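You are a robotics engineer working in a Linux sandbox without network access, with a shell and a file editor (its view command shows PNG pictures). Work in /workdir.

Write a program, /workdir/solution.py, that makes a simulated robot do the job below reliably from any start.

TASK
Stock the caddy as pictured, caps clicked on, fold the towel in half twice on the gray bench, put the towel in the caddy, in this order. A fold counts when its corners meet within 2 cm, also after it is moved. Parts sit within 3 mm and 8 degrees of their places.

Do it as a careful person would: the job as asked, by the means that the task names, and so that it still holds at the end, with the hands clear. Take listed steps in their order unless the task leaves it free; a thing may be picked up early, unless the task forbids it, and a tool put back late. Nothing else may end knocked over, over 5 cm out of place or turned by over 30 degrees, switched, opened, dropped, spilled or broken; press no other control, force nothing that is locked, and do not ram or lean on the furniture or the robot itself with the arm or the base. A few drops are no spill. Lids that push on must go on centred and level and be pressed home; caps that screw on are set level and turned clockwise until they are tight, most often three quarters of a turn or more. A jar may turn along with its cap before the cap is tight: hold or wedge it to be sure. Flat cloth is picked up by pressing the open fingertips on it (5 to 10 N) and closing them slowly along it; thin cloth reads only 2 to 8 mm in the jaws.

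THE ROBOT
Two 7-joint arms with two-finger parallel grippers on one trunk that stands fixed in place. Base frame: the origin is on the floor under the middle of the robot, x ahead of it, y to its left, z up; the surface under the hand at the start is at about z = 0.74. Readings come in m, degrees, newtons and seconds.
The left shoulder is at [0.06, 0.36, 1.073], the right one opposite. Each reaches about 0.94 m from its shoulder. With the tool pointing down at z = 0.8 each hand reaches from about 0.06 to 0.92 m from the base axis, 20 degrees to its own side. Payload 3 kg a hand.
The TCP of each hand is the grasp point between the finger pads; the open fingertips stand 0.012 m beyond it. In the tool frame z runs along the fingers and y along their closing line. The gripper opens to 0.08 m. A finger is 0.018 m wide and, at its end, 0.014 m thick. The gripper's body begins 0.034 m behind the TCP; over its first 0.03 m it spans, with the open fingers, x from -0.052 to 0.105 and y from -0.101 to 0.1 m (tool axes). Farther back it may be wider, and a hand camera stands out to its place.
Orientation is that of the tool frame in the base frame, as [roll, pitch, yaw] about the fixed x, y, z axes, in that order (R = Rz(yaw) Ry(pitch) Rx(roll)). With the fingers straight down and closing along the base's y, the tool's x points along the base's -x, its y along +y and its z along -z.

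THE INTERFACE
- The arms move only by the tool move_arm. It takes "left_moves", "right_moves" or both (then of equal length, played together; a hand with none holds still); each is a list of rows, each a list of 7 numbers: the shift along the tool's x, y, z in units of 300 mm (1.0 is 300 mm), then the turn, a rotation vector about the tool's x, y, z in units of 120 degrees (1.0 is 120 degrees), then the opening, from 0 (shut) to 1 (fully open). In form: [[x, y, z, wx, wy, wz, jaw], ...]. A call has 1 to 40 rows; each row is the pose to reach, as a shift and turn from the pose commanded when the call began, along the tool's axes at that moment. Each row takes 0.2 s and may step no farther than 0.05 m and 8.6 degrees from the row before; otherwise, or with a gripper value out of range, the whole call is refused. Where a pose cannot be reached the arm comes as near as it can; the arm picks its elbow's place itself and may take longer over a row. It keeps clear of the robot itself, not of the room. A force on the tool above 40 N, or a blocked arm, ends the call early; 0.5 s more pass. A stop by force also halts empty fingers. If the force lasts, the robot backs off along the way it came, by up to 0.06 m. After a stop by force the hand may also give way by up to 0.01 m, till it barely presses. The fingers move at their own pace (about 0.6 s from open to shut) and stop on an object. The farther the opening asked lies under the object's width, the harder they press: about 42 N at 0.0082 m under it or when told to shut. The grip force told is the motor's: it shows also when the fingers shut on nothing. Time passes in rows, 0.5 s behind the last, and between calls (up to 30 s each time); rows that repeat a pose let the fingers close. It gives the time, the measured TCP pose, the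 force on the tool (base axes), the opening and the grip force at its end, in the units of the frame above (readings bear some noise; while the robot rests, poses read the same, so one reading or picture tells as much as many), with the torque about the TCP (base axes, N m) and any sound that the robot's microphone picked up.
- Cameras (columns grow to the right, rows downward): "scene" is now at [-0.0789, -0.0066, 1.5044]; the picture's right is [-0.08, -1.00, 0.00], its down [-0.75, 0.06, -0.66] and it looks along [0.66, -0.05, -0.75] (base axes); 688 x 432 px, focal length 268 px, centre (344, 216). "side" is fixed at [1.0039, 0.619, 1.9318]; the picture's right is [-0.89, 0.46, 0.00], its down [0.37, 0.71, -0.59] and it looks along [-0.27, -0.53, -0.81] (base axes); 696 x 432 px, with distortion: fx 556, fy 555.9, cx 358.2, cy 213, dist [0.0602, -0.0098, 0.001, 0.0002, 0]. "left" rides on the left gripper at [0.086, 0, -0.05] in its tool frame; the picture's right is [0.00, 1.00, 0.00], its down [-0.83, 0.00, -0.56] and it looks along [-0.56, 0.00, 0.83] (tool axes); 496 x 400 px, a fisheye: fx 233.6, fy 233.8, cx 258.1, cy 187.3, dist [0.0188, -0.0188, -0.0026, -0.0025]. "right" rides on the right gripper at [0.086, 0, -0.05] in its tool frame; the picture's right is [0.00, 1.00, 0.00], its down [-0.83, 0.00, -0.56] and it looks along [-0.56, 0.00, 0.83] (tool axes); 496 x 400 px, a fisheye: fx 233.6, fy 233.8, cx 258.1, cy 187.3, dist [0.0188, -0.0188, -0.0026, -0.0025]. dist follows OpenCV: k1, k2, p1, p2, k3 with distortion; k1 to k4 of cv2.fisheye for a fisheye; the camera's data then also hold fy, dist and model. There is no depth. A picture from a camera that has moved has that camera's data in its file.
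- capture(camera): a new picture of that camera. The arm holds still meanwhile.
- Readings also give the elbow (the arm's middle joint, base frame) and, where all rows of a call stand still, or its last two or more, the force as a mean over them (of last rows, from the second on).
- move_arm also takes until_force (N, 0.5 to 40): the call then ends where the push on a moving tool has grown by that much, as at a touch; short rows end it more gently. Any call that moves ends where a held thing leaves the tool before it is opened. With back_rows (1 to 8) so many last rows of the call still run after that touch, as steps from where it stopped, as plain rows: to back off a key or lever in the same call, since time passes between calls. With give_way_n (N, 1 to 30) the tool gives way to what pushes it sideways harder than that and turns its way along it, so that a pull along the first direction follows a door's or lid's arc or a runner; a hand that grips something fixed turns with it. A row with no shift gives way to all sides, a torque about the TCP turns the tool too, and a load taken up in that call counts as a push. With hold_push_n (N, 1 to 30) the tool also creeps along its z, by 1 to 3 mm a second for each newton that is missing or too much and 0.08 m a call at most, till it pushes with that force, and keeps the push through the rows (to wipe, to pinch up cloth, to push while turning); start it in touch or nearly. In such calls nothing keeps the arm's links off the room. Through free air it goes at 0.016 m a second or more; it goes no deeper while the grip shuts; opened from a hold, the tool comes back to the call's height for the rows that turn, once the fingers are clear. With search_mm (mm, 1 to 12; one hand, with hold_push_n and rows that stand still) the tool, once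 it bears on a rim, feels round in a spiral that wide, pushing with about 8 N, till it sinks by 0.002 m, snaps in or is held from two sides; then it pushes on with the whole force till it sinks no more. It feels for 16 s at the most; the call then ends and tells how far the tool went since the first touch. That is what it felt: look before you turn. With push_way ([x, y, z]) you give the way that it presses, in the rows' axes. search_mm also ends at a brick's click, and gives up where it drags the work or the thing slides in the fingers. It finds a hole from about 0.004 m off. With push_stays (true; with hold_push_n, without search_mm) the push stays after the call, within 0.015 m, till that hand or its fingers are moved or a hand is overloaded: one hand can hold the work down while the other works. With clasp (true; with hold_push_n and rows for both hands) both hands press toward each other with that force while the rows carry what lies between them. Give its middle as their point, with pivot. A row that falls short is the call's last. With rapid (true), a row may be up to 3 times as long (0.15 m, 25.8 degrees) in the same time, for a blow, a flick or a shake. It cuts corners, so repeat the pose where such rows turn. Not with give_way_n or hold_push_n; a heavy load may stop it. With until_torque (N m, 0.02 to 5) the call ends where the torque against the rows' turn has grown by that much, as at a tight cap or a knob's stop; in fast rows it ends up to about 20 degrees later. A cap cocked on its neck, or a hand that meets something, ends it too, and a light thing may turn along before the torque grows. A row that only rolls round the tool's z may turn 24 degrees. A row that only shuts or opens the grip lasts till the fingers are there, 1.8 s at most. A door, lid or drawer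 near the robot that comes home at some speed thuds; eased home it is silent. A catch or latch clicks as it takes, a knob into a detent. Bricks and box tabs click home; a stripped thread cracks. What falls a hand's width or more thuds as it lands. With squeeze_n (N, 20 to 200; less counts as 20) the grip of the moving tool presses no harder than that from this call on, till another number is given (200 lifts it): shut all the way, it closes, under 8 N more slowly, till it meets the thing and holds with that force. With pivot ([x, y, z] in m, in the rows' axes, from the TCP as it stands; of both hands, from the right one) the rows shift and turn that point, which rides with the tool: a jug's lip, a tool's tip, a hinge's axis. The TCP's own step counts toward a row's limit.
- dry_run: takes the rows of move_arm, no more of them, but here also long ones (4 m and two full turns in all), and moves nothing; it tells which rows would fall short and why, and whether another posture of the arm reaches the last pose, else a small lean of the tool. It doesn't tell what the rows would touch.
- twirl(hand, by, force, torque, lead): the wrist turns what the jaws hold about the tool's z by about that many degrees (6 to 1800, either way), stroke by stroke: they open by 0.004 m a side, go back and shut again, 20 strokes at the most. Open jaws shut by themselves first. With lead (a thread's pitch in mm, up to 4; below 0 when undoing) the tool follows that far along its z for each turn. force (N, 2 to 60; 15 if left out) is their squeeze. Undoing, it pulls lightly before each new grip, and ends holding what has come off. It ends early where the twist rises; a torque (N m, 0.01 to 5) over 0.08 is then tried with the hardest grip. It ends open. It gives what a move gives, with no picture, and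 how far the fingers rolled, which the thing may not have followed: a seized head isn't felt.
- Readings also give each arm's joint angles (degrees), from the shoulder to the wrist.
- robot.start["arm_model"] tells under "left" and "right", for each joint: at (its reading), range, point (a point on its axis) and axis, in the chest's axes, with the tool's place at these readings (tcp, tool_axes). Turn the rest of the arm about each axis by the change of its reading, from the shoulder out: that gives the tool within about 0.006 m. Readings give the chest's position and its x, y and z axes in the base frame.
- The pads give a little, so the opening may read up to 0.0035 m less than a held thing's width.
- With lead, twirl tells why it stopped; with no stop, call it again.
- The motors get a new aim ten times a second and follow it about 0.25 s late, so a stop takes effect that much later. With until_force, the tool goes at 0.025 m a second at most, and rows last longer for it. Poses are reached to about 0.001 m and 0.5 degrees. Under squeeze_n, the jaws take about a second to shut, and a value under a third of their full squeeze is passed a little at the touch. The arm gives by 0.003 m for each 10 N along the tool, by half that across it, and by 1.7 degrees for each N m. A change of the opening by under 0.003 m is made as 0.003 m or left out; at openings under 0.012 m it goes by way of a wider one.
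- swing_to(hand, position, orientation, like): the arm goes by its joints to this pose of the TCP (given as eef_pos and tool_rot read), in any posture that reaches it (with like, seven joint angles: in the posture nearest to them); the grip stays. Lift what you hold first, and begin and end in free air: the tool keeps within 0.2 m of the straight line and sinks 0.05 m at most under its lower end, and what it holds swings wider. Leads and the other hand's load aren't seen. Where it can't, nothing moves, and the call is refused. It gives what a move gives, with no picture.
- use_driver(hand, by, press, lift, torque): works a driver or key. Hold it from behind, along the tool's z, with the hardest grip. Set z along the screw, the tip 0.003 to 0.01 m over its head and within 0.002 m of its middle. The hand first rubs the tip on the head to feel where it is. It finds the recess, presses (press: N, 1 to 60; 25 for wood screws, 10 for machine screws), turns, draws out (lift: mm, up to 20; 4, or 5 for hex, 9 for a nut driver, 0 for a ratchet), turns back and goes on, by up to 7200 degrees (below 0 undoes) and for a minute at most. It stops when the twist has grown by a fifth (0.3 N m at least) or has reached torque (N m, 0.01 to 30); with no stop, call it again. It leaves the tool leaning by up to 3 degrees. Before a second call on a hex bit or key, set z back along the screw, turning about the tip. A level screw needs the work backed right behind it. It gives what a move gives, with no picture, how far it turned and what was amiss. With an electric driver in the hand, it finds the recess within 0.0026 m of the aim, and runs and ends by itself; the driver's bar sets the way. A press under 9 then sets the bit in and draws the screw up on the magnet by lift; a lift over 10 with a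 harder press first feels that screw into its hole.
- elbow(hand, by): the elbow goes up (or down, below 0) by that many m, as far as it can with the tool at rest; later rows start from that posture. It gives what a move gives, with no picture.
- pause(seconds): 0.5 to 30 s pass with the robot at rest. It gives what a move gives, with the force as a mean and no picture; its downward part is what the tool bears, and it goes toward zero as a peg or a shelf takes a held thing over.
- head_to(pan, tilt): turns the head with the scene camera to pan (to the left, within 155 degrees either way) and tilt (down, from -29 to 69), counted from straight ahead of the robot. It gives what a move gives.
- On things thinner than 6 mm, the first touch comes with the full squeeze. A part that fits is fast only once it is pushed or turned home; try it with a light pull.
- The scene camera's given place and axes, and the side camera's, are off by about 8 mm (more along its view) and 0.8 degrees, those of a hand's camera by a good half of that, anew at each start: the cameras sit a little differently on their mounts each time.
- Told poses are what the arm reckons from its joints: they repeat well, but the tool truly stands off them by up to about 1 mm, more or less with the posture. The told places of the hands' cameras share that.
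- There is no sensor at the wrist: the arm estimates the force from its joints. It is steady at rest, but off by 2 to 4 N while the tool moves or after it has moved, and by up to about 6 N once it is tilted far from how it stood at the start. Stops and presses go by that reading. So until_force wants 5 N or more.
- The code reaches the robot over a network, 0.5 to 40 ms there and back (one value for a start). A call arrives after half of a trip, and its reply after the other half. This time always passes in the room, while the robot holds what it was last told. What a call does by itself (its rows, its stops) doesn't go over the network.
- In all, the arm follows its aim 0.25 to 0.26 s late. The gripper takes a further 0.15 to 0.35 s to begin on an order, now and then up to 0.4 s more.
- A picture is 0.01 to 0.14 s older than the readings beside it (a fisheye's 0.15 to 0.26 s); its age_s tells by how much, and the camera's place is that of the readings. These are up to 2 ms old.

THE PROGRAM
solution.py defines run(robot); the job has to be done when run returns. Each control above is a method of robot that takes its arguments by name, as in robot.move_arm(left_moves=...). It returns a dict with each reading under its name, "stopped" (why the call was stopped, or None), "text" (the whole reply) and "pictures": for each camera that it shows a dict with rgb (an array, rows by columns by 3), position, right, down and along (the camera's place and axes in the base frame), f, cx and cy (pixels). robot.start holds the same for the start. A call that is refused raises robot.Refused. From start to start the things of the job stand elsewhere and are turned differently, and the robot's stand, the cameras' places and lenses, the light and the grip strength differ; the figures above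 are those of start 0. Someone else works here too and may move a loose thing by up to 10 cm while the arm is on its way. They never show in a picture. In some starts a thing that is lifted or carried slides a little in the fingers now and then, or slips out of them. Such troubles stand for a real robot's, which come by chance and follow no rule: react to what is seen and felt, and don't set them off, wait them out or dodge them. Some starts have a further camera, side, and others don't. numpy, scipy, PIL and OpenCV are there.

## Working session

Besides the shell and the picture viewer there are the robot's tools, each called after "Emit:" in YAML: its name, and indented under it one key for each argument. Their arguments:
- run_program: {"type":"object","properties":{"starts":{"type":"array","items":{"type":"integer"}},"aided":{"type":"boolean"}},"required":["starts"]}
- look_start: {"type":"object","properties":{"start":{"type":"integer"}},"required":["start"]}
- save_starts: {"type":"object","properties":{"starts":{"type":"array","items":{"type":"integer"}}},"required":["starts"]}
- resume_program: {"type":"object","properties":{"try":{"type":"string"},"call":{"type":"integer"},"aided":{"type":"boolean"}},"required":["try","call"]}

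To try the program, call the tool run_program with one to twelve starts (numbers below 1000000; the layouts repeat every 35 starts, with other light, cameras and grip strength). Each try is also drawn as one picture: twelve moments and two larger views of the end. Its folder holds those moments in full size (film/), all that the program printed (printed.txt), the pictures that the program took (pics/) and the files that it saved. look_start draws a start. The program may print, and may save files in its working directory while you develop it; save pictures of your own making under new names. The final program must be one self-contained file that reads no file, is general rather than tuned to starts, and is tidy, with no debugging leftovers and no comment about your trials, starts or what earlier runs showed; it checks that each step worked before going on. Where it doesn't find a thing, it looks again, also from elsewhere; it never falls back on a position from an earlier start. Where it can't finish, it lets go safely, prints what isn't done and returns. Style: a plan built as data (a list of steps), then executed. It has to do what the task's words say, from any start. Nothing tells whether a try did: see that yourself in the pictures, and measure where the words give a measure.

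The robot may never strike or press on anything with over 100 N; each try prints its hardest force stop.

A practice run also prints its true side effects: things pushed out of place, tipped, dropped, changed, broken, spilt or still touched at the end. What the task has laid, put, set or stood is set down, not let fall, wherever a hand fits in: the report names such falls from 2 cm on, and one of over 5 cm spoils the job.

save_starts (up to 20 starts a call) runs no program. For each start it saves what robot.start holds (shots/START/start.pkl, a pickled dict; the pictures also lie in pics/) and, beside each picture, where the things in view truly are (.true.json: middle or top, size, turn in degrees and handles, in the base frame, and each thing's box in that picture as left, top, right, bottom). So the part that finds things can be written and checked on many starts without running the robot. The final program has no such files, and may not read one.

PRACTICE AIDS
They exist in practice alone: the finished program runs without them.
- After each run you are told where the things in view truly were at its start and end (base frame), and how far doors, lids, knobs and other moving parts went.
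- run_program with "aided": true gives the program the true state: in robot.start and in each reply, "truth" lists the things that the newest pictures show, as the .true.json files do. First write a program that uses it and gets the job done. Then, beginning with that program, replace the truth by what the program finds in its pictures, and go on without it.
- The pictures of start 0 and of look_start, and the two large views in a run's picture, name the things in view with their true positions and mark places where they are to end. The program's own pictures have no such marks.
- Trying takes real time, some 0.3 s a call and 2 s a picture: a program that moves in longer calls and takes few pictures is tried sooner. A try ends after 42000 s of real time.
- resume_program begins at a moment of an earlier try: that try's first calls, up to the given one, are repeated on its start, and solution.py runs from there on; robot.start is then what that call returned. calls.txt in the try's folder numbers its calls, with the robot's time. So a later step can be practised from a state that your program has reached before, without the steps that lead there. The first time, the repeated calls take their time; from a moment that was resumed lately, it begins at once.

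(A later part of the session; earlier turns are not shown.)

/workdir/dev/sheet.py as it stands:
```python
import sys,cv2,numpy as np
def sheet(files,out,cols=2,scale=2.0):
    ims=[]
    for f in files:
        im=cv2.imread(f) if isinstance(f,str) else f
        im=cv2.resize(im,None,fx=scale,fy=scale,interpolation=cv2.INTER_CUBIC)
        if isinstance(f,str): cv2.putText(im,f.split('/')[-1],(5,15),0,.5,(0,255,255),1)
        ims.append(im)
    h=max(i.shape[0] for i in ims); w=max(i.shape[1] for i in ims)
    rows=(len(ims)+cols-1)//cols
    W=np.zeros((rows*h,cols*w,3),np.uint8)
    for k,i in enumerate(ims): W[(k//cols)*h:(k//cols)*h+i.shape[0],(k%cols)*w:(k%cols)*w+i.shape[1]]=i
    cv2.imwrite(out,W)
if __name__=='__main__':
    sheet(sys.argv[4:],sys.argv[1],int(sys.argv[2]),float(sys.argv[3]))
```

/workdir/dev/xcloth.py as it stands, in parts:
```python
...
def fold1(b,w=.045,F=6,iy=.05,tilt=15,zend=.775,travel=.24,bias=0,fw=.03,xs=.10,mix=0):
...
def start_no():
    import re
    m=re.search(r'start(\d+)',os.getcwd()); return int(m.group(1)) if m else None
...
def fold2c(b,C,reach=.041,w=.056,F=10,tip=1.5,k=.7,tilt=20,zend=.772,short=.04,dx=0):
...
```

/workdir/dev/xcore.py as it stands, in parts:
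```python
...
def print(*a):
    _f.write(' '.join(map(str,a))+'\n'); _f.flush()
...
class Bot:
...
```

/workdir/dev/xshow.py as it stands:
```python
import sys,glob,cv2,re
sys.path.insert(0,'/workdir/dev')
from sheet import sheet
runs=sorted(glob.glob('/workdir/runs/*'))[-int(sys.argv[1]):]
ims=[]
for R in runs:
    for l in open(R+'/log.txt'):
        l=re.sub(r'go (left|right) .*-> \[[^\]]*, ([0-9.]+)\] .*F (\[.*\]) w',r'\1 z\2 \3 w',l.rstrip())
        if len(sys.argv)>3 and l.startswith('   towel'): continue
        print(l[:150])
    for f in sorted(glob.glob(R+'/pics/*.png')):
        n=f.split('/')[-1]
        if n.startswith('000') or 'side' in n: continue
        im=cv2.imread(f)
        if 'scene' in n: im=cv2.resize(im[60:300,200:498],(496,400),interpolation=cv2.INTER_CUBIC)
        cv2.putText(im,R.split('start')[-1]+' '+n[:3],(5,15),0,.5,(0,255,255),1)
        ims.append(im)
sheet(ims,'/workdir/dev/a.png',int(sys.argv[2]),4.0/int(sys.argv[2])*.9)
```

Emit:
run_program:
  starts: [55,90,125]
  aided: true

```text
start 55: the program ran to its end; ended at 46 s after 29 calls; force stops 1, the hardest at 128 N; side effects: none; picture: runs/017_start55/film.png
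truly, at the start (base frame, m): polish bottle middle [0.572, 0.31, 0.795], turned 170.0 degrees; cleaner bottle middle [0.566, 0.185, 0.795], turned -50.0 degrees; red buffing block middle [0.622, 0.287, 0.782], turned -108.0 degrees; blue buffing block middle [0.505, 0.193, 0.782], turned -127.0 degrees; black bottle cap middle [0.464, 0.264, 0.76], turned -95.0 degrees; black bottle cap middle [0.428, 0.18, 0.76], turned -155.0 degrees; towel middle [0.567, -0.07, 0.741], its own corners [[0.393, 0.109, 0.741], [0.392, -0.233, 0.741], [0.733, -0.243, 0.741], [0.734, 0.101, 0.741]], 100% lying open; gray bench top [0.747, -0.07, 0.74], turned 90.0 degrees; caddy top [0.581, -0.4, 0.746], turned -90.0 degrees; care goods board middle [0.523, 0.244, 0.746], turned -94.0 degrees; caddy middle [0.552, -0.4, 0.752], turned -90.0 degrees; towel tub middle [0.816, 0.407, 0.77], turned -100.0 degrees; care kit leaflet middle [0.94, -0.121, 0.873], turned -78.0 degrees
truly, at the end (base frame, m): polish bottle middle [0.573, 0.31, 0.795], turned 170.0 degrees; cleaner bottle middle [0.566, 0.185, 0.795], turned -50.0 degrees; red buffing block middle [0.622, 0.287, 0.782], turned -108.0 degrees; blue buffing block middle [0.507, 0.194, 0.782], turned -125.0 degrees; black bottle cap middle [0.464, 0.264, 0.76], turned -95.0 degrees; black bottle cap middle [0.428, 0.18, 0.76], turned -155.0 degrees; towel middle [0.487, -0.068, 0.742], its own corners [[0.564, 0.111, 0.741], [0.567, -0.231, 0.741], [0.571, -0.237, 0.743], [0.566, 0.102, 0.743]], 53% lying open; gray bench top [0.747, -0.07, 0.74], turned 90.0 degrees; caddy top [0.581, -0.4, 0.746], turned -90.0 degrees; care goods board middle [0.523, 0.244, 0.746], turned -94.0 degrees; towel tub middle [0.816, 0.407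, 0.77], turned -100.0 degrees; care kit leaflet middle [0.94, -0.121, 0.873], turned -78.0 degrees; caddy middle [0.552, -0.4, 0.752], turned -90.0 degrees

start 90: the program ran to its end; ended at 48 s after 29 calls; force stops 1, the hardest at 54 N; side effects: none; picture: runs/017_start90/film.png
truly, at the start (base frame, m): polish bottle middle [0.573, 0.31, 0.795], turned 170.0 degrees; cleaner bottle middle [0.566, 0.185, 0.795], turned -50.0 degrees; red buffing block middle [0.622, 0.287, 0.782], turned -108.0 degrees; blue buffing block middle [0.505, 0.193, 0.782], turned -127.0 degrees; black bottle cap middle [0.464, 0.264, 0.76], turned -95.0 degrees; black bottle cap middle [0.428, 0.18, 0.76], turned -155.0 degrees; towel middle [0.567, -0.071, 0.741], its own corners [[0.393, 0.109, 0.741], [0.392, -0.233, 0.741], [0.733, -0.243, 0.741], [0.734, 0.1, 0.741]], 100% lying open; gray bench top [0.747, -0.07, 0.74], turned 90.0 degrees; caddy top [0.581, -0.4, 0.746], turned -90.0 degrees; caddy middle [0.552, -0.4, 0.752], turned -90.0 degrees; care goods board middle [0.523, 0.244, 0.746], turned -94.0 degrees; towel tub middle [0.816, 0.407, 0.77], turned -100.0 degrees
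truly, at the end (base frame, m): polish bottle middle [0.573, 0.31, 0.795], turned 170.0 degrees; cleaner bottle middle [0.566, 0.185, 0.795], turned -50.0 degrees; red buffing block middle [0.622, 0.287, 0.782], turned -108.0 degrees; blue buffing block middle [0.474, 0.219, 0.764], turned -127.0 degrees; black bottle cap middle [0.464, 0.266, 0.76], turned -97.0 degrees; black bottle cap middle [0.428, 0.18, 0.76], turned -155.0 degrees; towel middle [0.487, -0.069, 0.742], its own corners [[0.566, 0.109, 0.741], [0.565, -0.234, 0.741], [0.57, -0.24, 0.743], [0.566, 0.102, 0.743]], 53% lying open; gray bench top [0.747, -0.07, 0.74], turned 90.0 degrees; caddy top [0.581, -0.4, 0.746], turned -90.0 degrees; care goods board middle [0.523, 0.244, 0.746], turned -94.0 degrees; towel tub middle [0.816, 0.407, 0.77], turned -100.0 degrees; care kit leaflet middle [0.94, -0.121, 0.873], turned -78.0 degrees; caddy middle [0.552, -0.4, 0.752], turned -90.0 degrees

start 125: the program ran to its end; ended at 50 s after 29 calls; force stops 1, the hardest at 50 N; side effects: none; picture: runs/017_start125/film.png
truly, at the start (base frame, m): polish bottle middle [0.573, 0.31, 0.795], turned 170.0 degrees; cleaner bottle middle [0.566, 0.185, 0.795], turned -50.0 degrees; red buffing block middle [0.622, 0.287, 0.782], turned -108.0 degrees; blue buffing block middle [0.505, 0.193, 0.782], turned -127.0 degrees; black bottle cap middle [0.464, 0.264, 0.76], turned -95.0 degrees; black bottle cap middle [0.428, 0.18, 0.76], turned -155.0 degrees; towel middle [0.567, -0.071, 0.741], its own corners [[0.393, 0.109, 0.741], [0.392, -0.233, 0.741], [0.733, -0.243, 0.741], [0.734, 0.1, 0.741]], 100% lying open; gray bench top [0.747, -0.07, 0.74], turned 90.0 degrees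; caddy top [0.581, -0.4, 0.746], turned -90.0 degrees; care goods board middle [0.523, 0.244, 0.746], turned -94.0 degrees; caddy middle [0.552, -0.4, 0.752], turned -90.0 degrees; towel tub middle [0.816, 0.407, 0.77], turned -100.0 degrees
truly, at the end (base frame, m): polish bottle middle [0.573, 0.31, 0.795], turned 170.0 degrees; cleaner bottle middle [0.566, 0.185, 0.795], turned -51.0 degrees; red buffing block middle [0.622, 0.287, 0.782], turned -108.0 degrees; blue buffing block middle [0.533, 0.136, 0.76], turned -144.0 degrees; black bottle cap middle [0.464, 0.264, 0.76], turned -95.0 degrees; black bottle cap middle [0.428, 0.18, 0.76], turned -155.0 degrees; towel middle [0.488, -0.067, 0.742], its own corners [[0.566, 0.111, 0.741], [0.568, -0.231, 0.741], [0.573, -0.237, 0.743], [0.565, 0.104, 0.743]], 54% lying open; gray bench top [0.747, -0.07, 0.74], turned 90.0 degrees; caddy top [0.581, -0.4, 0.746], turned -90.0 degrees; care goods board middle [0.523, 0.244, 0.746], turned -94.0 degrees; towel tub middle [0.816, 0.407, 0.77], turned -100.0 degrees; care kit leaflet middle [0.94, -0.121, 0.873], turned -78.0 degrees; caddy middle [0.552, -0.4, 0.752], turned -90.0 degrees
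```

```bash
cd /workdir && python dev/xshow.py 3 4
```

```text
P 125 {'reach': 0.062, 'w': 0.08}
   pinch [(0.0023, 34.6, 0.7546), (0.0021, 35.2, 0.7538)] None
   moved [20, 22, -20, -23] 0.758
   f1 03 [1, 7] 12 [-5, 6] 01 [-2, 343] 32 [-8, 342] max 349 top 0.758 0.54
   touch z 0.7788
   epinch 0.0 27.3 0.7695 [0.3, -3.6, 3.9] None
   moved [0, 0, 0, 0] 0.758
   mid [[0, -1, 0], [0, 0, 0], [0, 0, 0], [0, -1, 0]] 0.0
   held 03 [1, 7] 12 [-5, 6] 01 [-2, 342] 32 [-8, 341] max 348 top 0.758 0.54
   f2 03 [1, 7] 12 [-5, 6] 01 [-2, 342] 32 [-8, 341] max 348 top 0.758 0.54
P 55 {}
   pinch [(0.0024, 26.2, 0.7532), (0.0024, 27.2, 0.7535)] None
   moved [21, 22, -21, -22] 0.759
   f1 03 [-2, 9] 12 [-4, 6] 01 [-3, 342] 32 [-5, 339] max 348 top 0.758 0.53
   touch z 0.7781
   epinch 0.0 20.7 0.7762 [-1.0, -1.3, 9.9] None
   moved [0, 0, 0, 0] 0.758
   mid [[0, 0, 0], [0, 0, 0], [0, 0, 0], [0, 0, 0]] 0.0
   held 03 [-2, 9] 12 [-4, 6] 01 [-3, 342] 32 [-5, 339] max 348 top 0.758 0.53
   f2 03 [-2, 9] 12 [-4, 6] 01 [-3, 342] 32 [-5, 339] max 348 top 0.758 0.53
P 90 {'tip': 3}
   pinch [(0.0022, 27.5, 0.7534), (0.0022, 30.3, 0.7537)] None
   moved [21, 23, -21, -22] 0.758
   f1 03 [0, 7] 12 [-5, 6] 01 [1, 343] 32 [-4, 342] max 349 top 0.757 0.53
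   touch z 0.7808
   epinch 0.0 22.9 0.779 [-2.4, -1.4, 8.5] None
   moved [0, 0, 0, 0] 0.757
   mid [[0, 0, 0], [0, 0, 0], [0, 0, 0], [0, 0, 0]] 0.0
   held 03 [0, 7] 12 [-5, 6] 01 [1, 343] 32 [-4, 342] max 349 top 0.757 0.53
   f2 03 [0, 7] 12 [-5, 6] 01 [1, 343] 32 [-4, 342] max 349 top 0.757 0.53
```

View /workdir/dev/a.png

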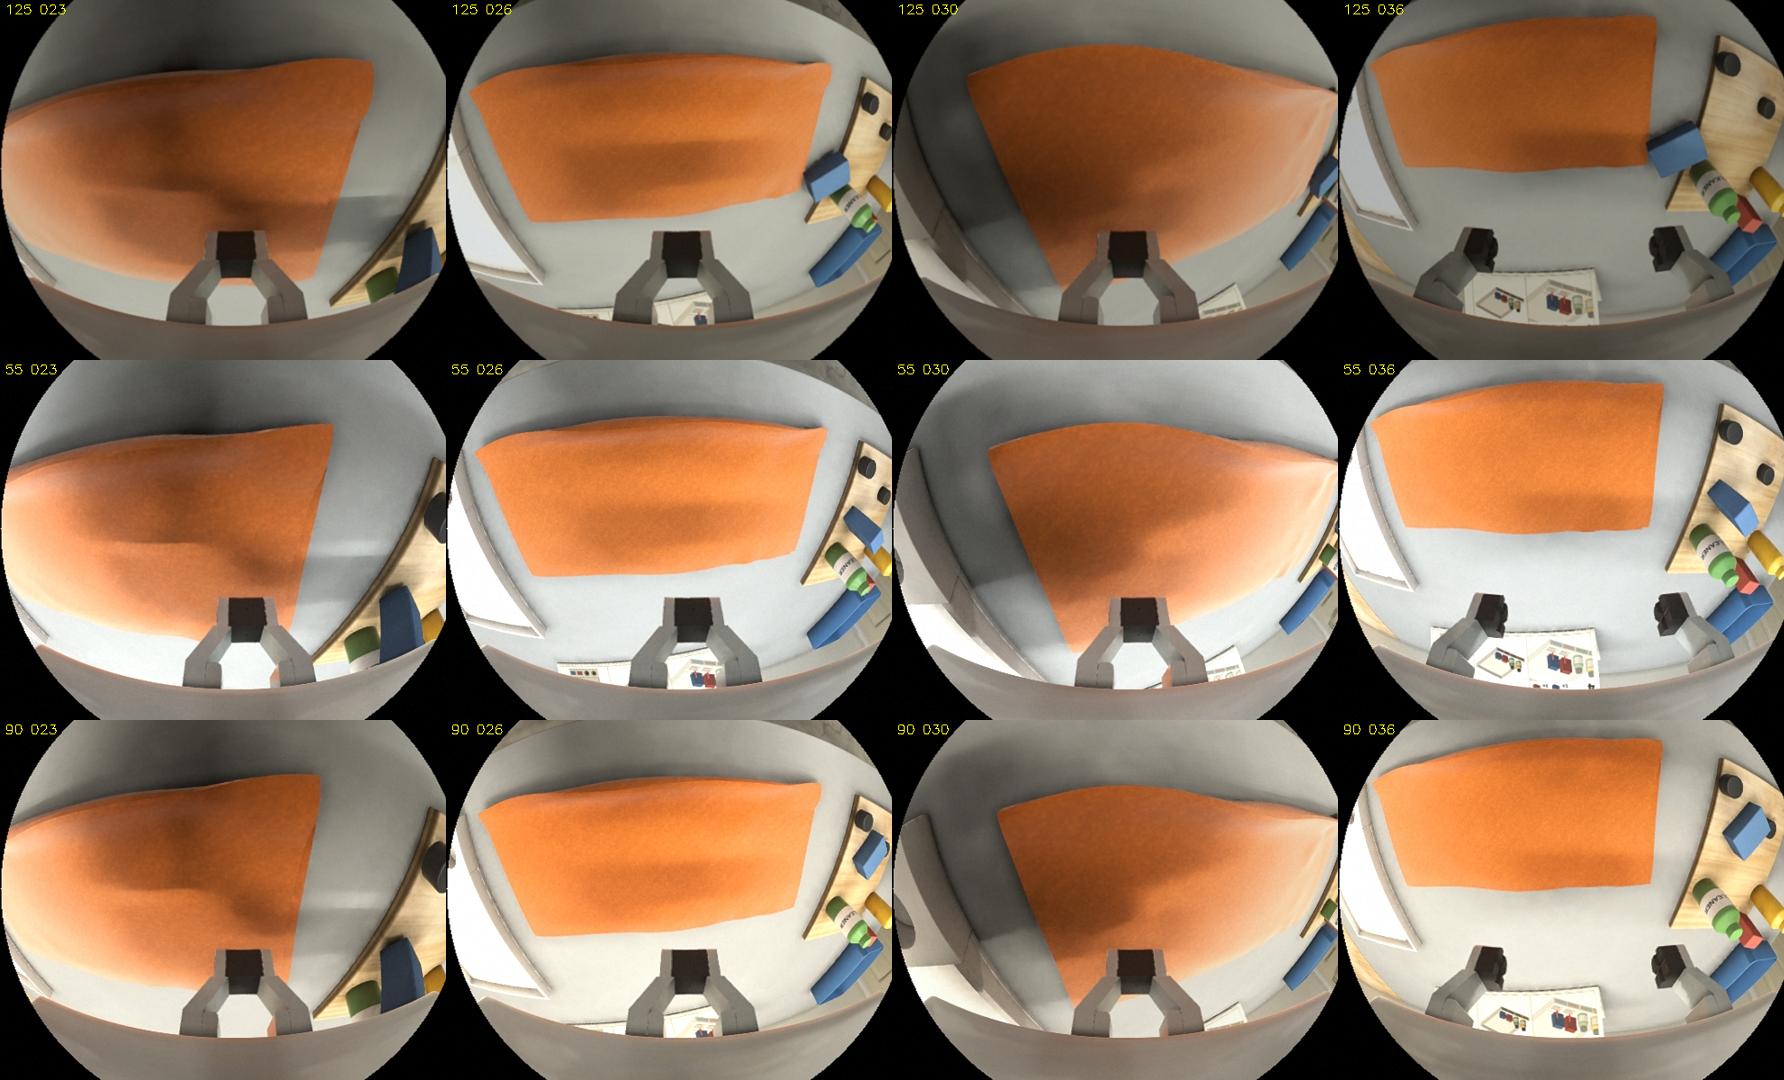

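```bash
cd /workdir && cat dev/xcore.py dev/xcloth.py > solution.py; cat >> solution.py <<'E'
def run(robot):
    b=Bot(robot); s=start_no()
    p={56:dict(),91:dict(tip=3),126:dict(reach=.062,w=.08)}[s]
    print('P',s,p)
    C=fold1(b); fold2c(b,C,**p)
E
```

```text
(no output)
```

Emit:
run_program:
  starts: [56,91,126]
  aided: true

```text
start 56: the program ran to its end; ended at 53 s after 29 calls; force stops 0; side effects: none; picture: runs/018_start56/film.png
truly, at the start (base frame, m): polish bottle middle [0.456, 0.285, 0.795], turned -171.0 degrees; cleaner bottle middle [0.526, 0.227, 0.795], turned -155.0 degrees; red buffing block middle [0.635, 0.286, 0.752], turned 112.0 degrees; blue buffing block middle [0.41, 0.26, 0.782], turned 111.0 degrees; black bottle cap middle [0.555, 0.343, 0.76], turned 122.0 degrees; black bottle cap middle [0.38, 0.314, 0.76], turned 120.0 degrees; towel middle [0.517, -0.071, 0.741], its own corners [[0.343, 0.109, 0.741], [0.342, -0.233, 0.741], [0.683, -0.243, 0.741], [0.684, 0.1, 0.741]], 100% lying open; gray bench top [0.697, -0.07, 0.74], turned 90.0 degrees; caddy top [0.531, -0.4, 0.746], turned -90.0 degrees; care goods board middle [0.472, 0.258, 0.746], turned -81.0 degrees; caddy middle [0.502, -0.4, 0.752], turned -90.0 degrees; towel tub middle [0.767, 0.415, 0.77], turned -107.0 degrees; care kit leaflet middle [0.855, -0.105, 0.873], turned -97.0 degrees
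truly, at the end (base frame, m): polish bottle middle [0.456, 0.285, 0.795], turned -171.0 degrees; cleaner bottle middle [0.526, 0.227, 0.795], turned -155.0 degrees; red buffing block middle [0.635, 0.286, 0.752], turned 112.0 degrees; blue buffing block middle [0.41, 0.26, 0.782], turned 111.0 degrees; black bottle cap middle [0.555, 0.343, 0.76], turned 122.0 degrees; black bottle cap middle [0.38, 0.314, 0.76], turned 120.0 degrees; towel middle [0.442, -0.151, 0.747], its own corners [[0.521, -0.219, 0.746], [0.517, -0.224, 0.741], [0.522, -0.23, 0.742], [0.516, -0.251, 0.741]], 28% lying open; gray bench top [0.697, -0.07, 0.74], turned 90.0 degrees; caddy top [0.531, -0.4, 0.746], turned -90.0 degrees; care goods board middle [0.472, 0.258, 0.746], turned -81.0 degrees; caddy middle [0.502, -0.4, 0.752], turned -90.0 degrees; care kit leaflet middle [0.855, -0.105, 0.873], turned -97.0 degrees; towel tub middle [0.767, 0.415, 0.77], turned -107.0 degrees

start 91: the program ran to its end; ended at 52 s after 29 calls; force stops 0; side effects: none; picture: runs/018_start91/film.png
truly, at the start (base frame, m): polish bottle middle [0.456, 0.285, 0.795], turned -171.0 degrees; cleaner bottle middle [0.526, 0.227, 0.795], turned -155.0 degrees; red buffing block middle [0.635, 0.286, 0.752], turned 112.0 degrees; blue buffing block middle [0.41, 0.26, 0.782], turned 111.0 degrees; black bottle cap middle [0.555, 0.343, 0.76], turned 122.0 degrees; black bottle cap middle [0.38, 0.314, 0.76], turned 120.0 degrees; towel middle [0.517, -0.071, 0.741], its own corners [[0.343, 0.109, 0.741], [0.342, -0.233, 0.741], [0.683, -0.243, 0.741], [0.684, 0.1, 0.741]], 100% lying open; gray bench top [0.697, -0.07, 0.74], turned 90.0 degrees; caddy top [0.531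, -0.4, 0.746], turned -90.0 degrees; care goods board middle [0.472, 0.258, 0.746], turned -81.0 degrees; caddy middle [0.502, -0.4, 0.752], turned -90.0 degrees; towel tub middle [0.767, 0.415, 0.77], turned -107.0 degrees; care kit leaflet middle [0.855, -0.105, 0.873], turned -97.0 degrees
truly, at the end (base frame, m): polish bottle middle [0.456, 0.285, 0.795], turned -171.0 degrees; cleaner bottle middle [0.526, 0.227, 0.795], turned -155.0 degrees; red buffing block middle [0.635, 0.286, 0.752], turned 112.0 degrees; blue buffing block middle [0.41, 0.26, 0.782], turned 111.0 degrees; black bottle cap middle [0.555, 0.343, 0.76], turned 122.0 degrees; black bottle cap middle [0.38, 0.314, 0.76], turned 120.0 degrees; towel middle [0.441, -0.151, 0.747], its own corners [[0.512, -0.224, 0.746], [0.517, -0.229, 0.741], [0.522, -0.233, 0.743], [0.504, -0.249, 0.743]], 28% lying open; gray bench top [0.697, -0.07, 0.74], turned 90.0 degrees; caddy top [0.531, -0.4, 0.746], turned -90.0 degrees; care goods board middle [0.472, 0.258, 0.746], turned -81.0 degrees; caddy middle [0.502, -0.4, 0.752], turned -90.0 degrees; care kit leaflet middle [0.855, -0.105, 0.873], turned -97.0 degrees; towel tub middle [0.767, 0.415, 0.77], turned -107.0 degrees

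start 126: the program ran to its end; ended at 55 s after 29 calls; force stops 0; side effects: none; picture: runs/018_start126/film.png
truly, at the start (base frame, m): polish bottle middle [0.456, 0.285, 0.795], turned -171.0 degrees; cleaner bottle middle [0.526, 0.227, 0.795], turned -155.0 degrees; red buffing block middle [0.635, 0.286, 0.752], turned 112.0 degrees; blue buffing block middle [0.41, 0.26, 0.782], turned 111.0 degrees; black bottle cap middle [0.555, 0.343, 0.76], turned 122.0 degrees; black bottle cap middle [0.38, 0.314, 0.76], turned 120.0 degrees; towel middle [0.517, -0.071, 0.741], its own corners [[0.343, 0.109, 0.741], [0.342, -0.233, 0.741], [0.683, -0.243, 0.741], [0.684, 0.1, 0.741]], 100% lying open; gray bench top [0.697, -0.07, 0.74], turned 90.0 degrees; caddy top [0.531, -0.4, 0.746], turned -90.0 degrees; care goods board middle [0.472, 0.258, 0.746], turned -81.0 degrees; caddy middle [0.502, -0.4, 0.752], turned -90.0 degrees; towel tub middle [0.767, 0.415, 0.77], turned -107.0 degrees; care kit leaflet middle [0.855, -0.105, 0.873], turned -97.0 degrees
truly, at the end (base frame, m): polish bottle middle [0.456, 0.285, 0.795], turned -171.0 degrees; cleaner bottle middle [0.526, 0.227, 0.795], turned -155.0 degrees; red buffing block middle [0.635, 0.286, 0.752], turned 112.0 degrees; blue buffing block middle [0.41, 0.26, 0.782], turned 111.0 degrees; black bottle cap middle [0.555, 0.343, 0.76], turned 122.0 degrees; black bottle cap middle [0.38, 0.314, 0.76], turned 120.0 degrees; towel middle [0.44, -0.164, 0.747], its own corners [[0.509, -0.221, 0.778], [0.519, -0.237, 0.741], [0.523, -0.242, 0.742], [0.506, -0.269, 0.743]], 27% lying open; gray bench top [0.697, -0.07, 0.74], turned 90.0 degrees; caddy top [0.531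, -0.4, 0.746], turned -90.0 degrees; care goods board middle [0.472, 0.258, 0.746], turned -81.0 degrees; caddy middle [0.502, -0.4, 0.752], turned -90.0 degrees; care kit leaflet middle [0.855, -0.105, 0.873], turned -97.0 degrees; towel tub middle [0.767, 0.415, 0.77], turned -107.0 degrees
```

```bash
cd /workdir && python dev/xshow.py 3 4
```

```text
P 126 {'reach': 0.062, 'w': 0.08}
   pinch [(0.0021, 24.1, 0.7539), (0.0021, 24.0, 0.7544)] None
   moved [18, 23, -20, -23] 0.759
   f1 03 [2, 7] 12 [-4, 5] 01 [3, 343] 32 [-3, 341] max 348 top 0.757 0.53
   touch z 0.7545
   epinch 0.0073 16.1 0.7547 [-0.6, 2.7, 8.9] None
   moved [-32, 3, 3, -12] 0.779
   mid [[-35, -143, 99], [2, -3, 0], [2, -3, 0], [-37, -122, 95]] 0.0066
   held 03 [-27, 52] 12 [-4, 5] 01 [-28, 84] 32 [-5, 37] max 99 top 0.804 0.25
   f2 03 [3, 48] 12 [-4, 5] 01 [-10, 16] 32 [-17, -27] max 59 top 0.778 0.27
P 56 {}
   pinch [(0.0021, 40.8, 0.7539), (0.0021, 41.2, 0.7537)] None
   moved [21, 22, -21, -22] 0.76
   f1 03 [0, 8] 12 [-5, 7] 01 [-2, 343] 32 [-7, 342] max 350 top 0.759 0.54
   touch z 0.7538
   epinch 0.0034 12.6 0.7541 [-1.6, 3.6, 8.9] None
   moved [2, 7, 8, 4] 0.766
   mid [[-62, -127, 79], [-1, 7, 0], [-1, 8, 0], [-44, -121, 72]] 0.0029
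   held 03 [-17, 6] 12 [-5, 6] 01 [-50, 88] 32 [-38, 88] max 114 top 0.786 0.26
   f2 03 [5, 32] 12 [-5, 6] 01 [4, 5] 32 [-6, -21] max 33 top 0.784 0.28
P 91 {'tip': 3}
   pinch [(0.0022, 27.0, 0.7538), (0.0022, 26.8, 0.7539)] None
   moved [20, 22, -20, -23] 0.759
   f1 03 [1, 10] 12 [-5, 4] 01 [3, 343] 32 [-3, 337] max 347 top 0.757 0.53
   touch z 0.755
   epinch 0.0031 19.5 0.7545 [-0.1, 3.9, 9.9] None
   moved [-3, 7, 7, 2] 0.768
   mid [[-44, -121, 93], [-1, 6, 0], [-1, 6, 0], [-44, -122, 98]] 0.0029
   held 03 [-1, 0] 12 [-5, 4] 01 [-17, 18] 32 [-21, 22] max 57 top 0.791 0.27
   f2 03 [8, 25] 12 [-5, 4] 01 [-5, 5] 32 [-18, -16] max 26 top 0.783 0.28
```

View /workdir/dev/a.png

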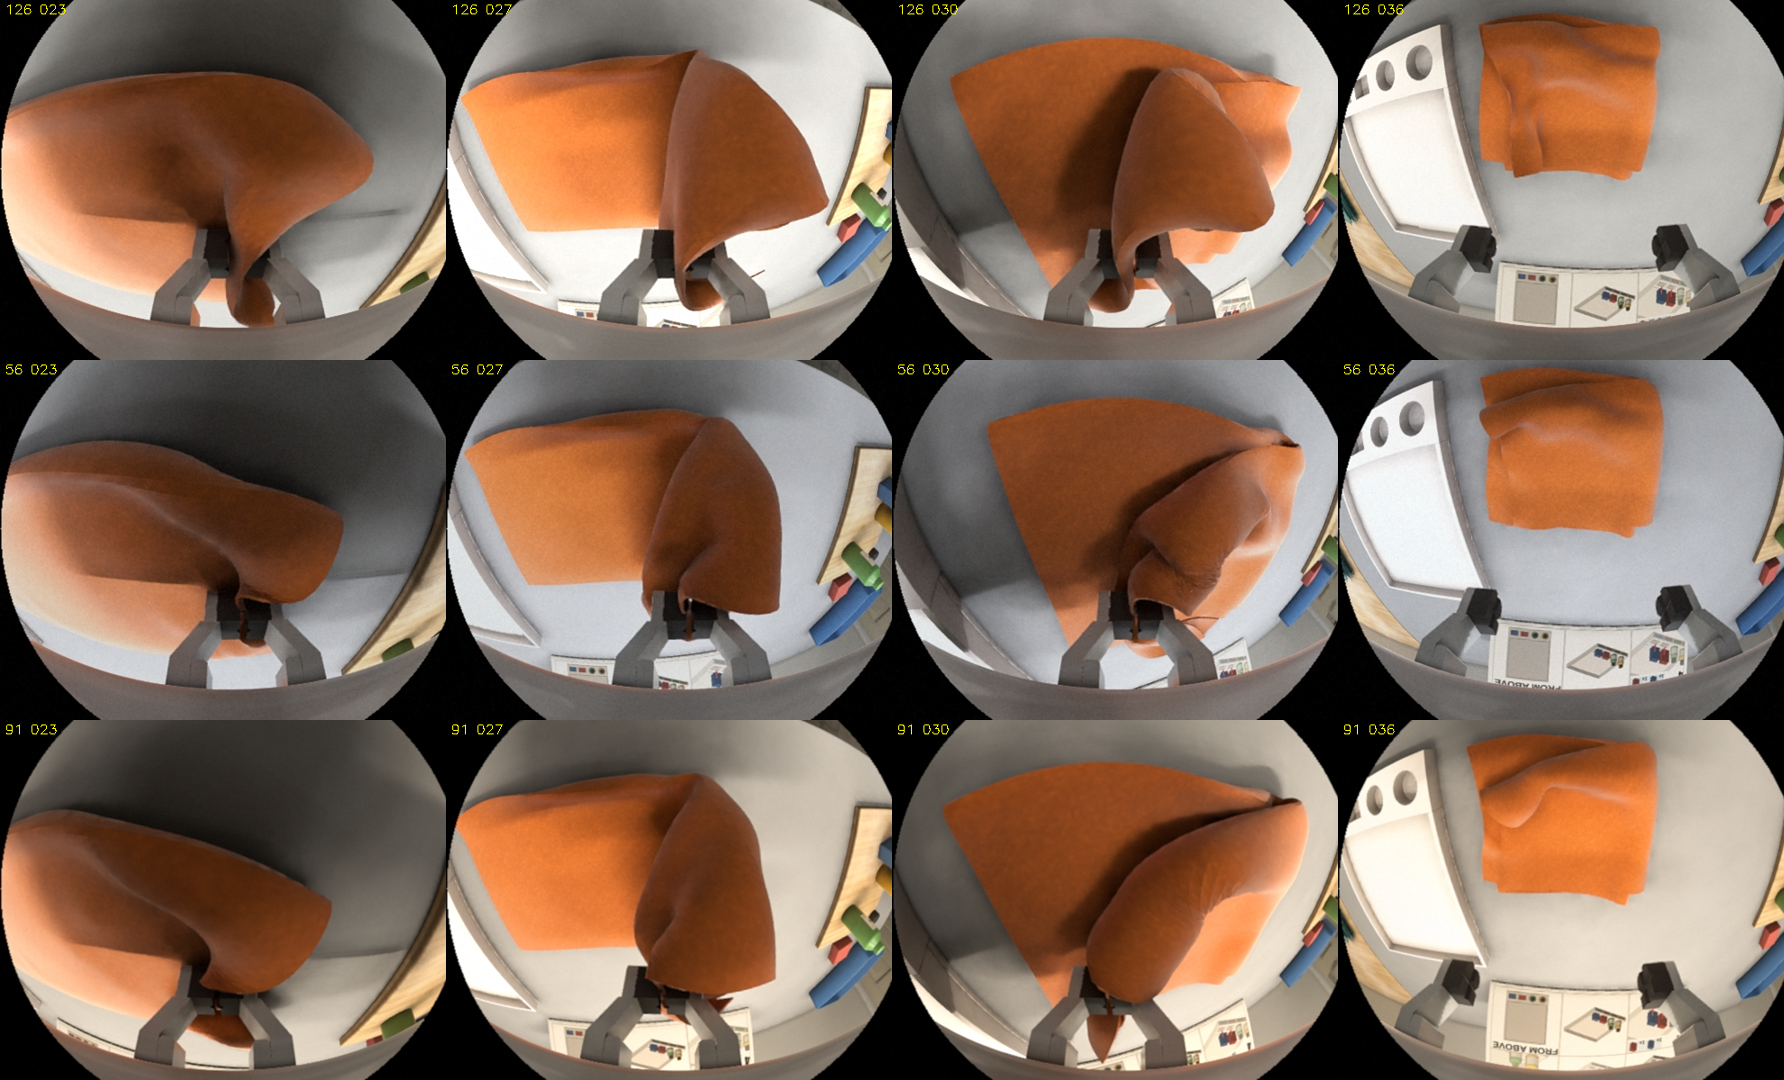

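```bash
cd /workdir && cat dev/xcore.py dev/xcloth.py > solution.py; cat >> solution.py <<'E'
def run(robot):
    b=Bot(robot); s=start_no()
    p={56:dict(dx=.06,k=.9),91:dict(dx=.035,k=.9),126:dict(dx=.06,k=.5),161:dict(dx=.035,k=1.15,tilt=30,zend=.778)}[s]
    print('P',s,p)
    C=fold1(b); fold2c(b,C,tip=2.5,**p)
E
```

```text
(no output)
```

Emit:
run_program:
  starts: [56,91,126,161]
  aided: true

```text
start 56: the program ran to its end; ended at 51 s after 29 calls; force stops 0; side effects: none; picture: runs/019_start56/film.png
truly, at the start (base frame, m): polish bottle middle [0.456, 0.285, 0.795], turned -171.0 degrees; cleaner bottle middle [0.526, 0.227, 0.795], turned -155.0 degrees; red buffing block middle [0.635, 0.286, 0.752], turned 112.0 degrees; blue buffing block middle [0.41, 0.26, 0.782], turned 111.0 degrees; black bottle cap middle [0.555, 0.343, 0.76], turned 122.0 degrees; black bottle cap middle [0.38, 0.314, 0.76], turned 120.0 degrees; towel middle [0.517, -0.071, 0.741], its own corners [[0.343, 0.109, 0.741], [0.342, -0.233, 0.741], [0.683, -0.243, 0.741], [0.684, 0.1, 0.741]], 100% lying open; gray bench top [0.697, -0.07, 0.74], turned 90.0 degrees; caddy top [0.531, -0.4, 0.746], turned -90.0 degrees; care goods board middle [0.472, 0.258, 0.746], turned -81.0 degrees; caddy middle [0.502, -0.4, 0.752], turned -90.0 degrees; towel tub middle [0.767, 0.415, 0.77], turned -107.0 degrees; care kit leaflet middle [0.855, -0.105, 0.873], turned -97.0 degrees
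truly, at the end (base frame, m): polish bottle middle [0.456, 0.285, 0.795], turned -171.0 degrees; cleaner bottle middle [0.526, 0.227, 0.795], turned -155.0 degrees; red buffing block middle [0.635, 0.286, 0.752], turned 112.0 degrees; blue buffing block middle [0.41, 0.26, 0.782], turned 111.0 degrees; black bottle cap middle [0.555, 0.343, 0.76], turned 122.0 degrees; black bottle cap middle [0.38, 0.314, 0.76], turned 120.0 degrees; towel middle [0.45, -0.15, 0.748], its own corners [[0.512, -0.223, 0.76], [0.521, -0.227, 0.741], [0.525, -0.235, 0.742], [0.506, -0.254, 0.746]], 27% lying open; gray bench top [0.697, -0.07, 0.74], turned 90.0 degrees; caddy top [0.531, -0.4, 0.746], turned -90.0 degrees; care goods board middle [0.472, 0.258, 0.746], turned -81.0 degrees; caddy middle [0.502, -0.4, 0.752], turned -90.0 degrees; care kit leaflet middle [0.855, -0.105, 0.873], turned -97.0 degrees; towel tub middle [0.767, 0.415, 0.77], turned -107.0 degrees

start 91: the program ran to its end; ended at 72 s after 29 calls; force stops 0; side effects: none; picture: runs/019_start91/film.png
truly, at the start (base frame, m): polish bottle middle [0.456, 0.285, 0.795], turned -171.0 degrees; cleaner bottle middle [0.526, 0.227, 0.795], turned -155.0 degrees; red buffing block middle [0.635, 0.286, 0.752], turned 112.0 degrees; blue buffing block middle [0.41, 0.26, 0.782], turned 111.0 degrees; black bottle cap middle [0.555, 0.343, 0.76], turned 122.0 degrees; black bottle cap middle [0.38, 0.314, 0.76], turned 120.0 degrees; towel middle [0.517, -0.071, 0.741], its own corners [[0.343, 0.109, 0.741], [0.342, -0.233, 0.741], [0.683, -0.243, 0.741], [0.684, 0.1, 0.741]], 100% lying open; gray bench top [0.697, -0.07, 0.74], turned 90.0 degrees; caddy top [0.531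, -0.4, 0.746], turned -90.0 degrees; care goods board middle [0.472, 0.258, 0.746], turned -81.0 degrees; caddy middle [0.502, -0.4, 0.752], turned -90.0 degrees; towel tub middle [0.767, 0.415, 0.77], turned -107.0 degrees; care kit leaflet middle [0.855, -0.105, 0.873], turned -97.0 degrees
truly, at the end (base frame, m): polish bottle middle [0.456, 0.285, 0.795], turned -171.0 degrees; cleaner bottle middle [0.526, 0.227, 0.795], turned -155.0 degrees; red buffing block middle [0.635, 0.286, 0.752], turned 112.0 degrees; blue buffing block middle [0.41, 0.26, 0.782], turned 111.0 degrees; black bottle cap middle [0.555, 0.343, 0.76], turned 122.0 degrees; black bottle cap middle [0.38, 0.314, 0.76], turned 120.0 degrees; towel middle [0.441, -0.155, 0.748], its own corners [[0.502, -0.249, 0.747], [0.509, -0.234, 0.741], [0.514, -0.24, 0.743], [0.506, -0.254, 0.743]], 27% lying open; gray bench top [0.697, -0.07, 0.74], turned 90.0 degrees; caddy top [0.531, -0.4, 0.746], turned -90.0 degrees; care goods board middle [0.472, 0.258, 0.746], turned -81.0 degrees; caddy middle [0.502, -0.4, 0.752], turned -90.0 degrees; care kit leaflet middle [0.855, -0.105, 0.873], turned -97.0 degrees; towel tub middle [0.767, 0.415, 0.77], turned -107.0 degrees

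start 126: the program ran to its end; ended at 50 s after 29 calls; force stops 0; side effects: none; picture: runs/019_start126/film.png
truly, at the start (base frame, m): polish bottle middle [0.456, 0.285, 0.795], turned -171.0 degrees; cleaner bottle middle [0.526, 0.227, 0.795], turned -155.0 degrees; red buffing block middle [0.635, 0.286, 0.752], turned 112.0 degrees; blue buffing block middle [0.41, 0.26, 0.782], turned 111.0 degrees; black bottle cap middle [0.555, 0.343, 0.76], turned 122.0 degrees; black bottle cap middle [0.38, 0.314, 0.76], turned 120.0 degrees; towel middle [0.517, -0.071, 0.741], its own corners [[0.343, 0.109, 0.741], [0.342, -0.233, 0.741], [0.683, -0.243, 0.741], [0.684, 0.1, 0.741]], 100% lying open; gray bench top [0.697, -0.07, 0.74], turned 90.0 degrees; caddy top [0.531, -0.4, 0.746], turned -90.0 degrees; care goods board middle [0.472, 0.258, 0.746], turned -81.0 degrees; caddy middle [0.502, -0.4, 0.752], turned -90.0 degrees; towel tub middle [0.767, 0.415, 0.77], turned -107.0 degrees; care kit leaflet middle [0.855, -0.105, 0.873], turned -97.0 degrees
truly, at the end (base frame, m): polish bottle middle [0.456, 0.285, 0.795], turned -171.0 degrees; cleaner bottle middle [0.526, 0.227, 0.795], turned -155.0 degrees; red buffing block middle [0.635, 0.286, 0.752], turned 112.0 degrees; blue buffing block middle [0.41, 0.26, 0.782], turned 111.0 degrees; black bottle cap middle [0.555, 0.343, 0.76], turned 122.0 degrees; black bottle cap middle [0.38, 0.314, 0.76], turned 120.0 degrees; towel middle [0.446, -0.147, 0.747], its own corners [[0.516, -0.215, 0.761], [0.519, -0.229, 0.741], [0.523, -0.234, 0.743], [0.512, -0.239, 0.746]], 27% lying open; gray bench top [0.697, -0.07, 0.74], turned 90.0 degrees; caddy top [0.531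, -0.4, 0.746], turned -90.0 degrees; care goods board middle [0.472, 0.258, 0.746], turned -81.0 degrees; caddy middle [0.502, -0.4, 0.752], turned -90.0 degrees; care kit leaflet middle [0.855, -0.105, 0.873], turned -97.0 degrees; towel tub middle [0.767, 0.415, 0.77], turned -107.0 degrees

start 161: the program ran to its end; ended at 50 s after 29 calls; force stops 0; side effects: none; picture: runs/019_start161/film.png
truly, at the start (base frame, m): polish bottle middle [0.456, 0.285, 0.795], turned -171.0 degrees; cleaner bottle middle [0.526, 0.227, 0.795], turned -155.0 degrees; red buffing block middle [0.635, 0.286, 0.752], turned 112.0 degrees; blue buffing block middle [0.41, 0.26, 0.782], turned 111.0 degrees; black bottle cap middle [0.555, 0.343, 0.76], turned 122.0 degrees; black bottle cap middle [0.38, 0.314, 0.76], turned 120.0 degrees; towel middle [0.517, -0.071, 0.741], its own corners [[0.343, 0.109, 0.741], [0.342, -0.233, 0.741], [0.683, -0.243, 0.741], [0.684, 0.1, 0.741]], 100% lying open; gray bench top [0.697, -0.07, 0.74], turned 90.0 degrees; caddy top [0.531, -0.4, 0.746], turned -90.0 degrees; care goods board middle [0.472, 0.258, 0.746], turned -81.0 degrees; caddy middle [0.502, -0.4, 0.752], turned -90.0 degrees; towel tub middle [0.767, 0.415, 0.77], turned -107.0 degrees; care kit leaflet middle [0.855, -0.105, 0.873], turned -97.0 degrees
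truly, at the end (base frame, m): polish bottle middle [0.456, 0.285, 0.795], turned -171.0 degrees; cleaner bottle middle [0.526, 0.227, 0.795], turned -155.0 degrees; red buffing block middle [0.635, 0.286, 0.752], turned 112.0 degrees; blue buffing block middle [0.41, 0.26, 0.782], turned 111.0 degrees; black bottle cap middle [0.555, 0.343, 0.76], turned 122.0 degrees; black bottle cap middle [0.38, 0.314, 0.76], turned 120.0 degrees; towel middle [0.447, -0.151, 0.748], its own corners [[0.505, -0.25, 0.753], [0.521, -0.219, 0.741], [0.526, -0.226, 0.742], [0.506, -0.256, 0.741]], 27% lying open; gray bench top [0.697, -0.07, 0.74], turned 90.0 degrees; caddy top [0.531, -0.4, 0.746], turned -90.0 degrees; care goods board middle [0.472, 0.258, 0.746], turned -81.0 degrees; caddy middle [0.502, -0.4, 0.752], turned -90.0 degrees; care kit leaflet middle [0.855, -0.105, 0.873], turned -97.0 degrees; towel tub middle [0.767, 0.415, 0.77], turned -107.0 degrees
```

```bash
cd /workdir && python dev/xshow.py 4 8 | grep -v "  pinch\|moved \[[12]"
```

```text
P 126 {'dx': 0.06, 'k': 0.5}
   f1 03 [2, 7] 12 [-4, 3] 01 [1, 343] 32 [-5, 339] max 346 top 0.757 0.53
   touch z 0.7552
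   epinch 0.0035 24.2 0.755 [-1.9, 2.1, 9.8] None
   moved [-34, 8, 6, -28] 0.774
   mid [[1, -170, 73], [3, 8, 0], [3, 6, 0], [2, -167, 101]] 0.0035
   held 03 [2, 9] 12 [-4, 4] 01 [1, 39] 32 [-5, 34] max 60 top 0.792 0.27
   f2 03 [4, 24] 12 [-4, 5] 01 [-3, 14] 32 [-11, -5] max 29 top 0.783 0.27
P 161 {'dx': 0.035, 'k': 1.15, 'tilt': 30, 'zend': 0.778}
   f1 03 [2, 7] 12 [-5, 5] 01 [2, 343] 32 [-5, 341] max 348 top 0.757 0.53
   touch z 0.7538
   epinch 0.0037 28.9 0.7538 [1.0, 0.6, 10.2] None
   moved [-9, 10, 9, -21] 0.773
   mid [[-31, -140, 168], [1, 14, 0], [1, 13, 0], [-13, -160, 189]] 0.0034
   held 03 [-16, 28] 12 [-5, 6] 01 [-29, 56] 32 [-18, 34] max 79 top 0.798 0.25
   f2 03 [-1, 6] 12 [-5, 7] 01 [-16, -31] 32 [-20, -30] max 40 top 0.785 0.27
P 56 {'dx': 0.06, 'k': 0.9}
   f1 03 [-2, 9] 12 [-4, 6] 01 [-2, 343] 32 [-4, 340] max 349 top 0.757 0.54
   touch z 0.7539
   epinch 0.0041 8.4 0.7539 [-2.4, 3.2, 10.7] None
   moved [-38, 9, 7, -26] 0.774
   mid [[2, -174, 124], [3, 9, 0], [3, 7, -1], [1, -170, 155]] 0.0036
   held 03 [-2, 11] 12 [-4, 8] 01 [0, 35] 32 [-2, 32] max 57 top 0.791 0.27
   f2 03 [6, 31] 12 [-4, 8] 01 [-9, 4] 32 [-19, -19] max 35 top 0.778 0.27
P 91 {'dx': 0.035, 'k': 0.9}
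   f1 03 [1, 9] 12 [-5, 5] 01 [10, 343] 32 [4, 339] max 348 top 0.757 0.54
   touch z 0.7545
   epinch 0.0032 17.4 0.7544 [2.0, 4.9, 8.1] None
   moved [-24, 6, 5, -11] 0.764
   mid [[-32, -151, 145], [0, 6, 0], [-1, 5, 0], [-19, -142, 145]] 0.0031
   held 03 [-9, -1] 12 [-5, 6] 01 [-23, 55] 32 [-19, 62] max 80 top 0.79 0.26
   f2 03 [-4, 5] 12 [-5, 6] 01 [-7, -15] 32 [-8, -14] max 20 top 0.79 0.27
```

View /workdir/dev/a.png

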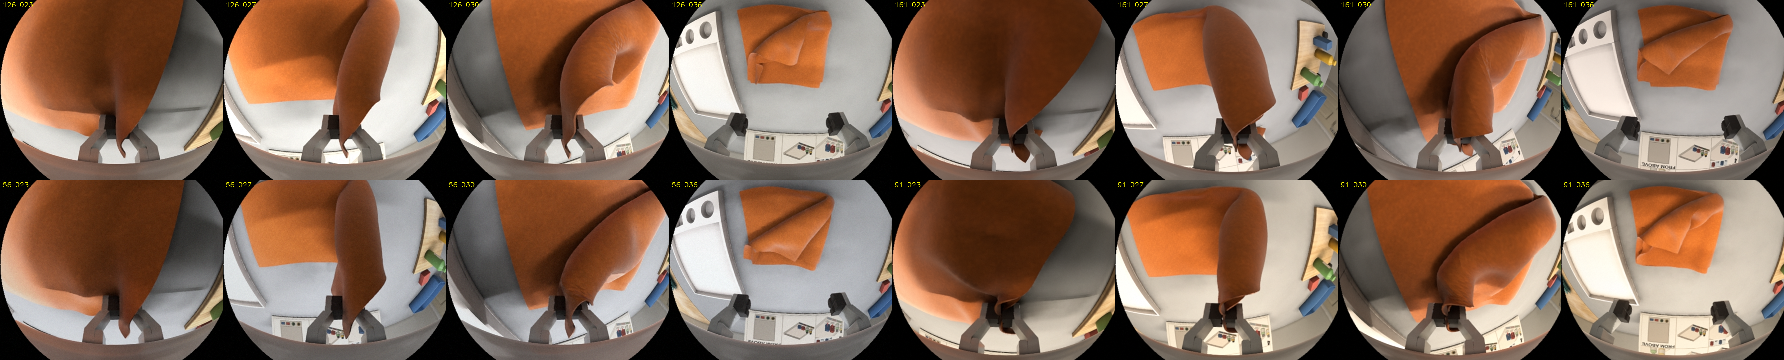

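```bash
cd /workdir && python - <<'E'
import pickle,numpy as np
d=pickle.load(open('shots/0/start.pkl','rb'))
print([k for k in d])
for h in('left','right'):
    m=d['arm_model'][h]; print(h,type(m), m if not isinstance(m,dict) else {k:v for k,v in m.items()})
E
sed -n 1,3p runs/016_start55/calls.txt; ls runs/016_start55/film
```

```text
['stopped', 'text', 'time', 'left_eef_pos', 'left_tool_rot', 'left_force', 'left_wrist_torque', 'left_gripper_width', 'left_gripper_force', 'left_joint angles', 'left_elbow', 'right_eef_pos', 'right_tool_rot', 'right_force', 'right_wrist_torque', 'right_gripper_width', 'right_gripper_force', 'right_joint angles', 'right_elbow', 'chest position', 'chest axes', 'head pan, tilt', 'pictures', 'arm_model']
left <class 'dict'> {'at': [9.41, 3.87, 7.27, 118.55, -0.57, 57.64, 17.0], 'range': [[-164.0, 164.0], [-99.0, 99.0], [-164.0, 164.0], [6.0, 174.0], [-164.0, 164.0], [-33.0, 179.0], [-209.0, 119.0]], 'point': [[0.06, 0.36, 0.0], [0.06, 0.36, 0.0], [0.0811, 0.3565, 0.3153], [0.1599, 0.3329, 0.3098], [0.5126, 0.2262, 0.1737], [0.5126, 0.2262, 0.1737], [0.5967, 0.2005, 0.0667]], 'axis': [[0.0, 0.0, -1.0], [0.1634, 0.9866, 0.0], [-0.0666, 0.011, -0.9977], [0.2866, 0.958, -0.0085], [-0.8077, 0.2464, 0.5356], [0.2917, 0.9565, -0.0001], [0.0005, 0.0, 1.0]], 'slides': [False, False, False, False, False, False, False], 'tcp': [0.5966, 0.2005, -0.0333], 'tool_axes': [[-1.0, -0.0006, 0.0005], [-0.0006, 1.0, 0.0], [-0.0005, 0.0, -1.0]]}
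right <class 'dict'> {'at': [-1.9, 1.93, 0.55, 128.94, -0.01, 49.1, -1.24], 'range': [[-164.0, 164.0], [-99.0, 99.0], [-164.0, 164.0], [6.0, 174.0], [-164.0, 164.0], [-33.0, 179.0], [-209.0, 119.0]], 'point': [[0.06, -0.36, 0.0], [0.06, -0.36, 0.0], [0.0707, -0.3604, 0.3158], [0.1531, -0.3623, 0.313], [0.4973, -0.3703, 0.1241], [0.4973, -0.3703, 0.1241], [0.5853, -0.3724, 0.0171]], 'axis': [[0.0, 0.0, 1.0], [0.0331, 0.9995, 0.0], [0.0337, -0.0011, 0.9994], [0.0236, 0.9997, 0.0003], [0.7559, -0.0176, -0.6544], [0.0235, 0.9997, 0.0002], [0.0004, 0.0002, -1.0]], 'slides': [False, False, False, False, False, False, False], 'tcp': [0.5854, -0.3724, -0.0829], 'tool_axes': [[-1.0, 0.0018, -0.0004], [0.0018, 1.0, 0.0002], [0.0004, 0.0002, -1.0]]}
1 0.1 s capture
2 4.0 s move_arm
3 5.9 s move_arm
00_0s.png
01_6s.png
02_14s.png
03_14s.png
04_22s.png
05_28s.png
06_36s.png
07_49s.png
08_55s.png
09_55s.png
10_61s.png
11_61s.png
```

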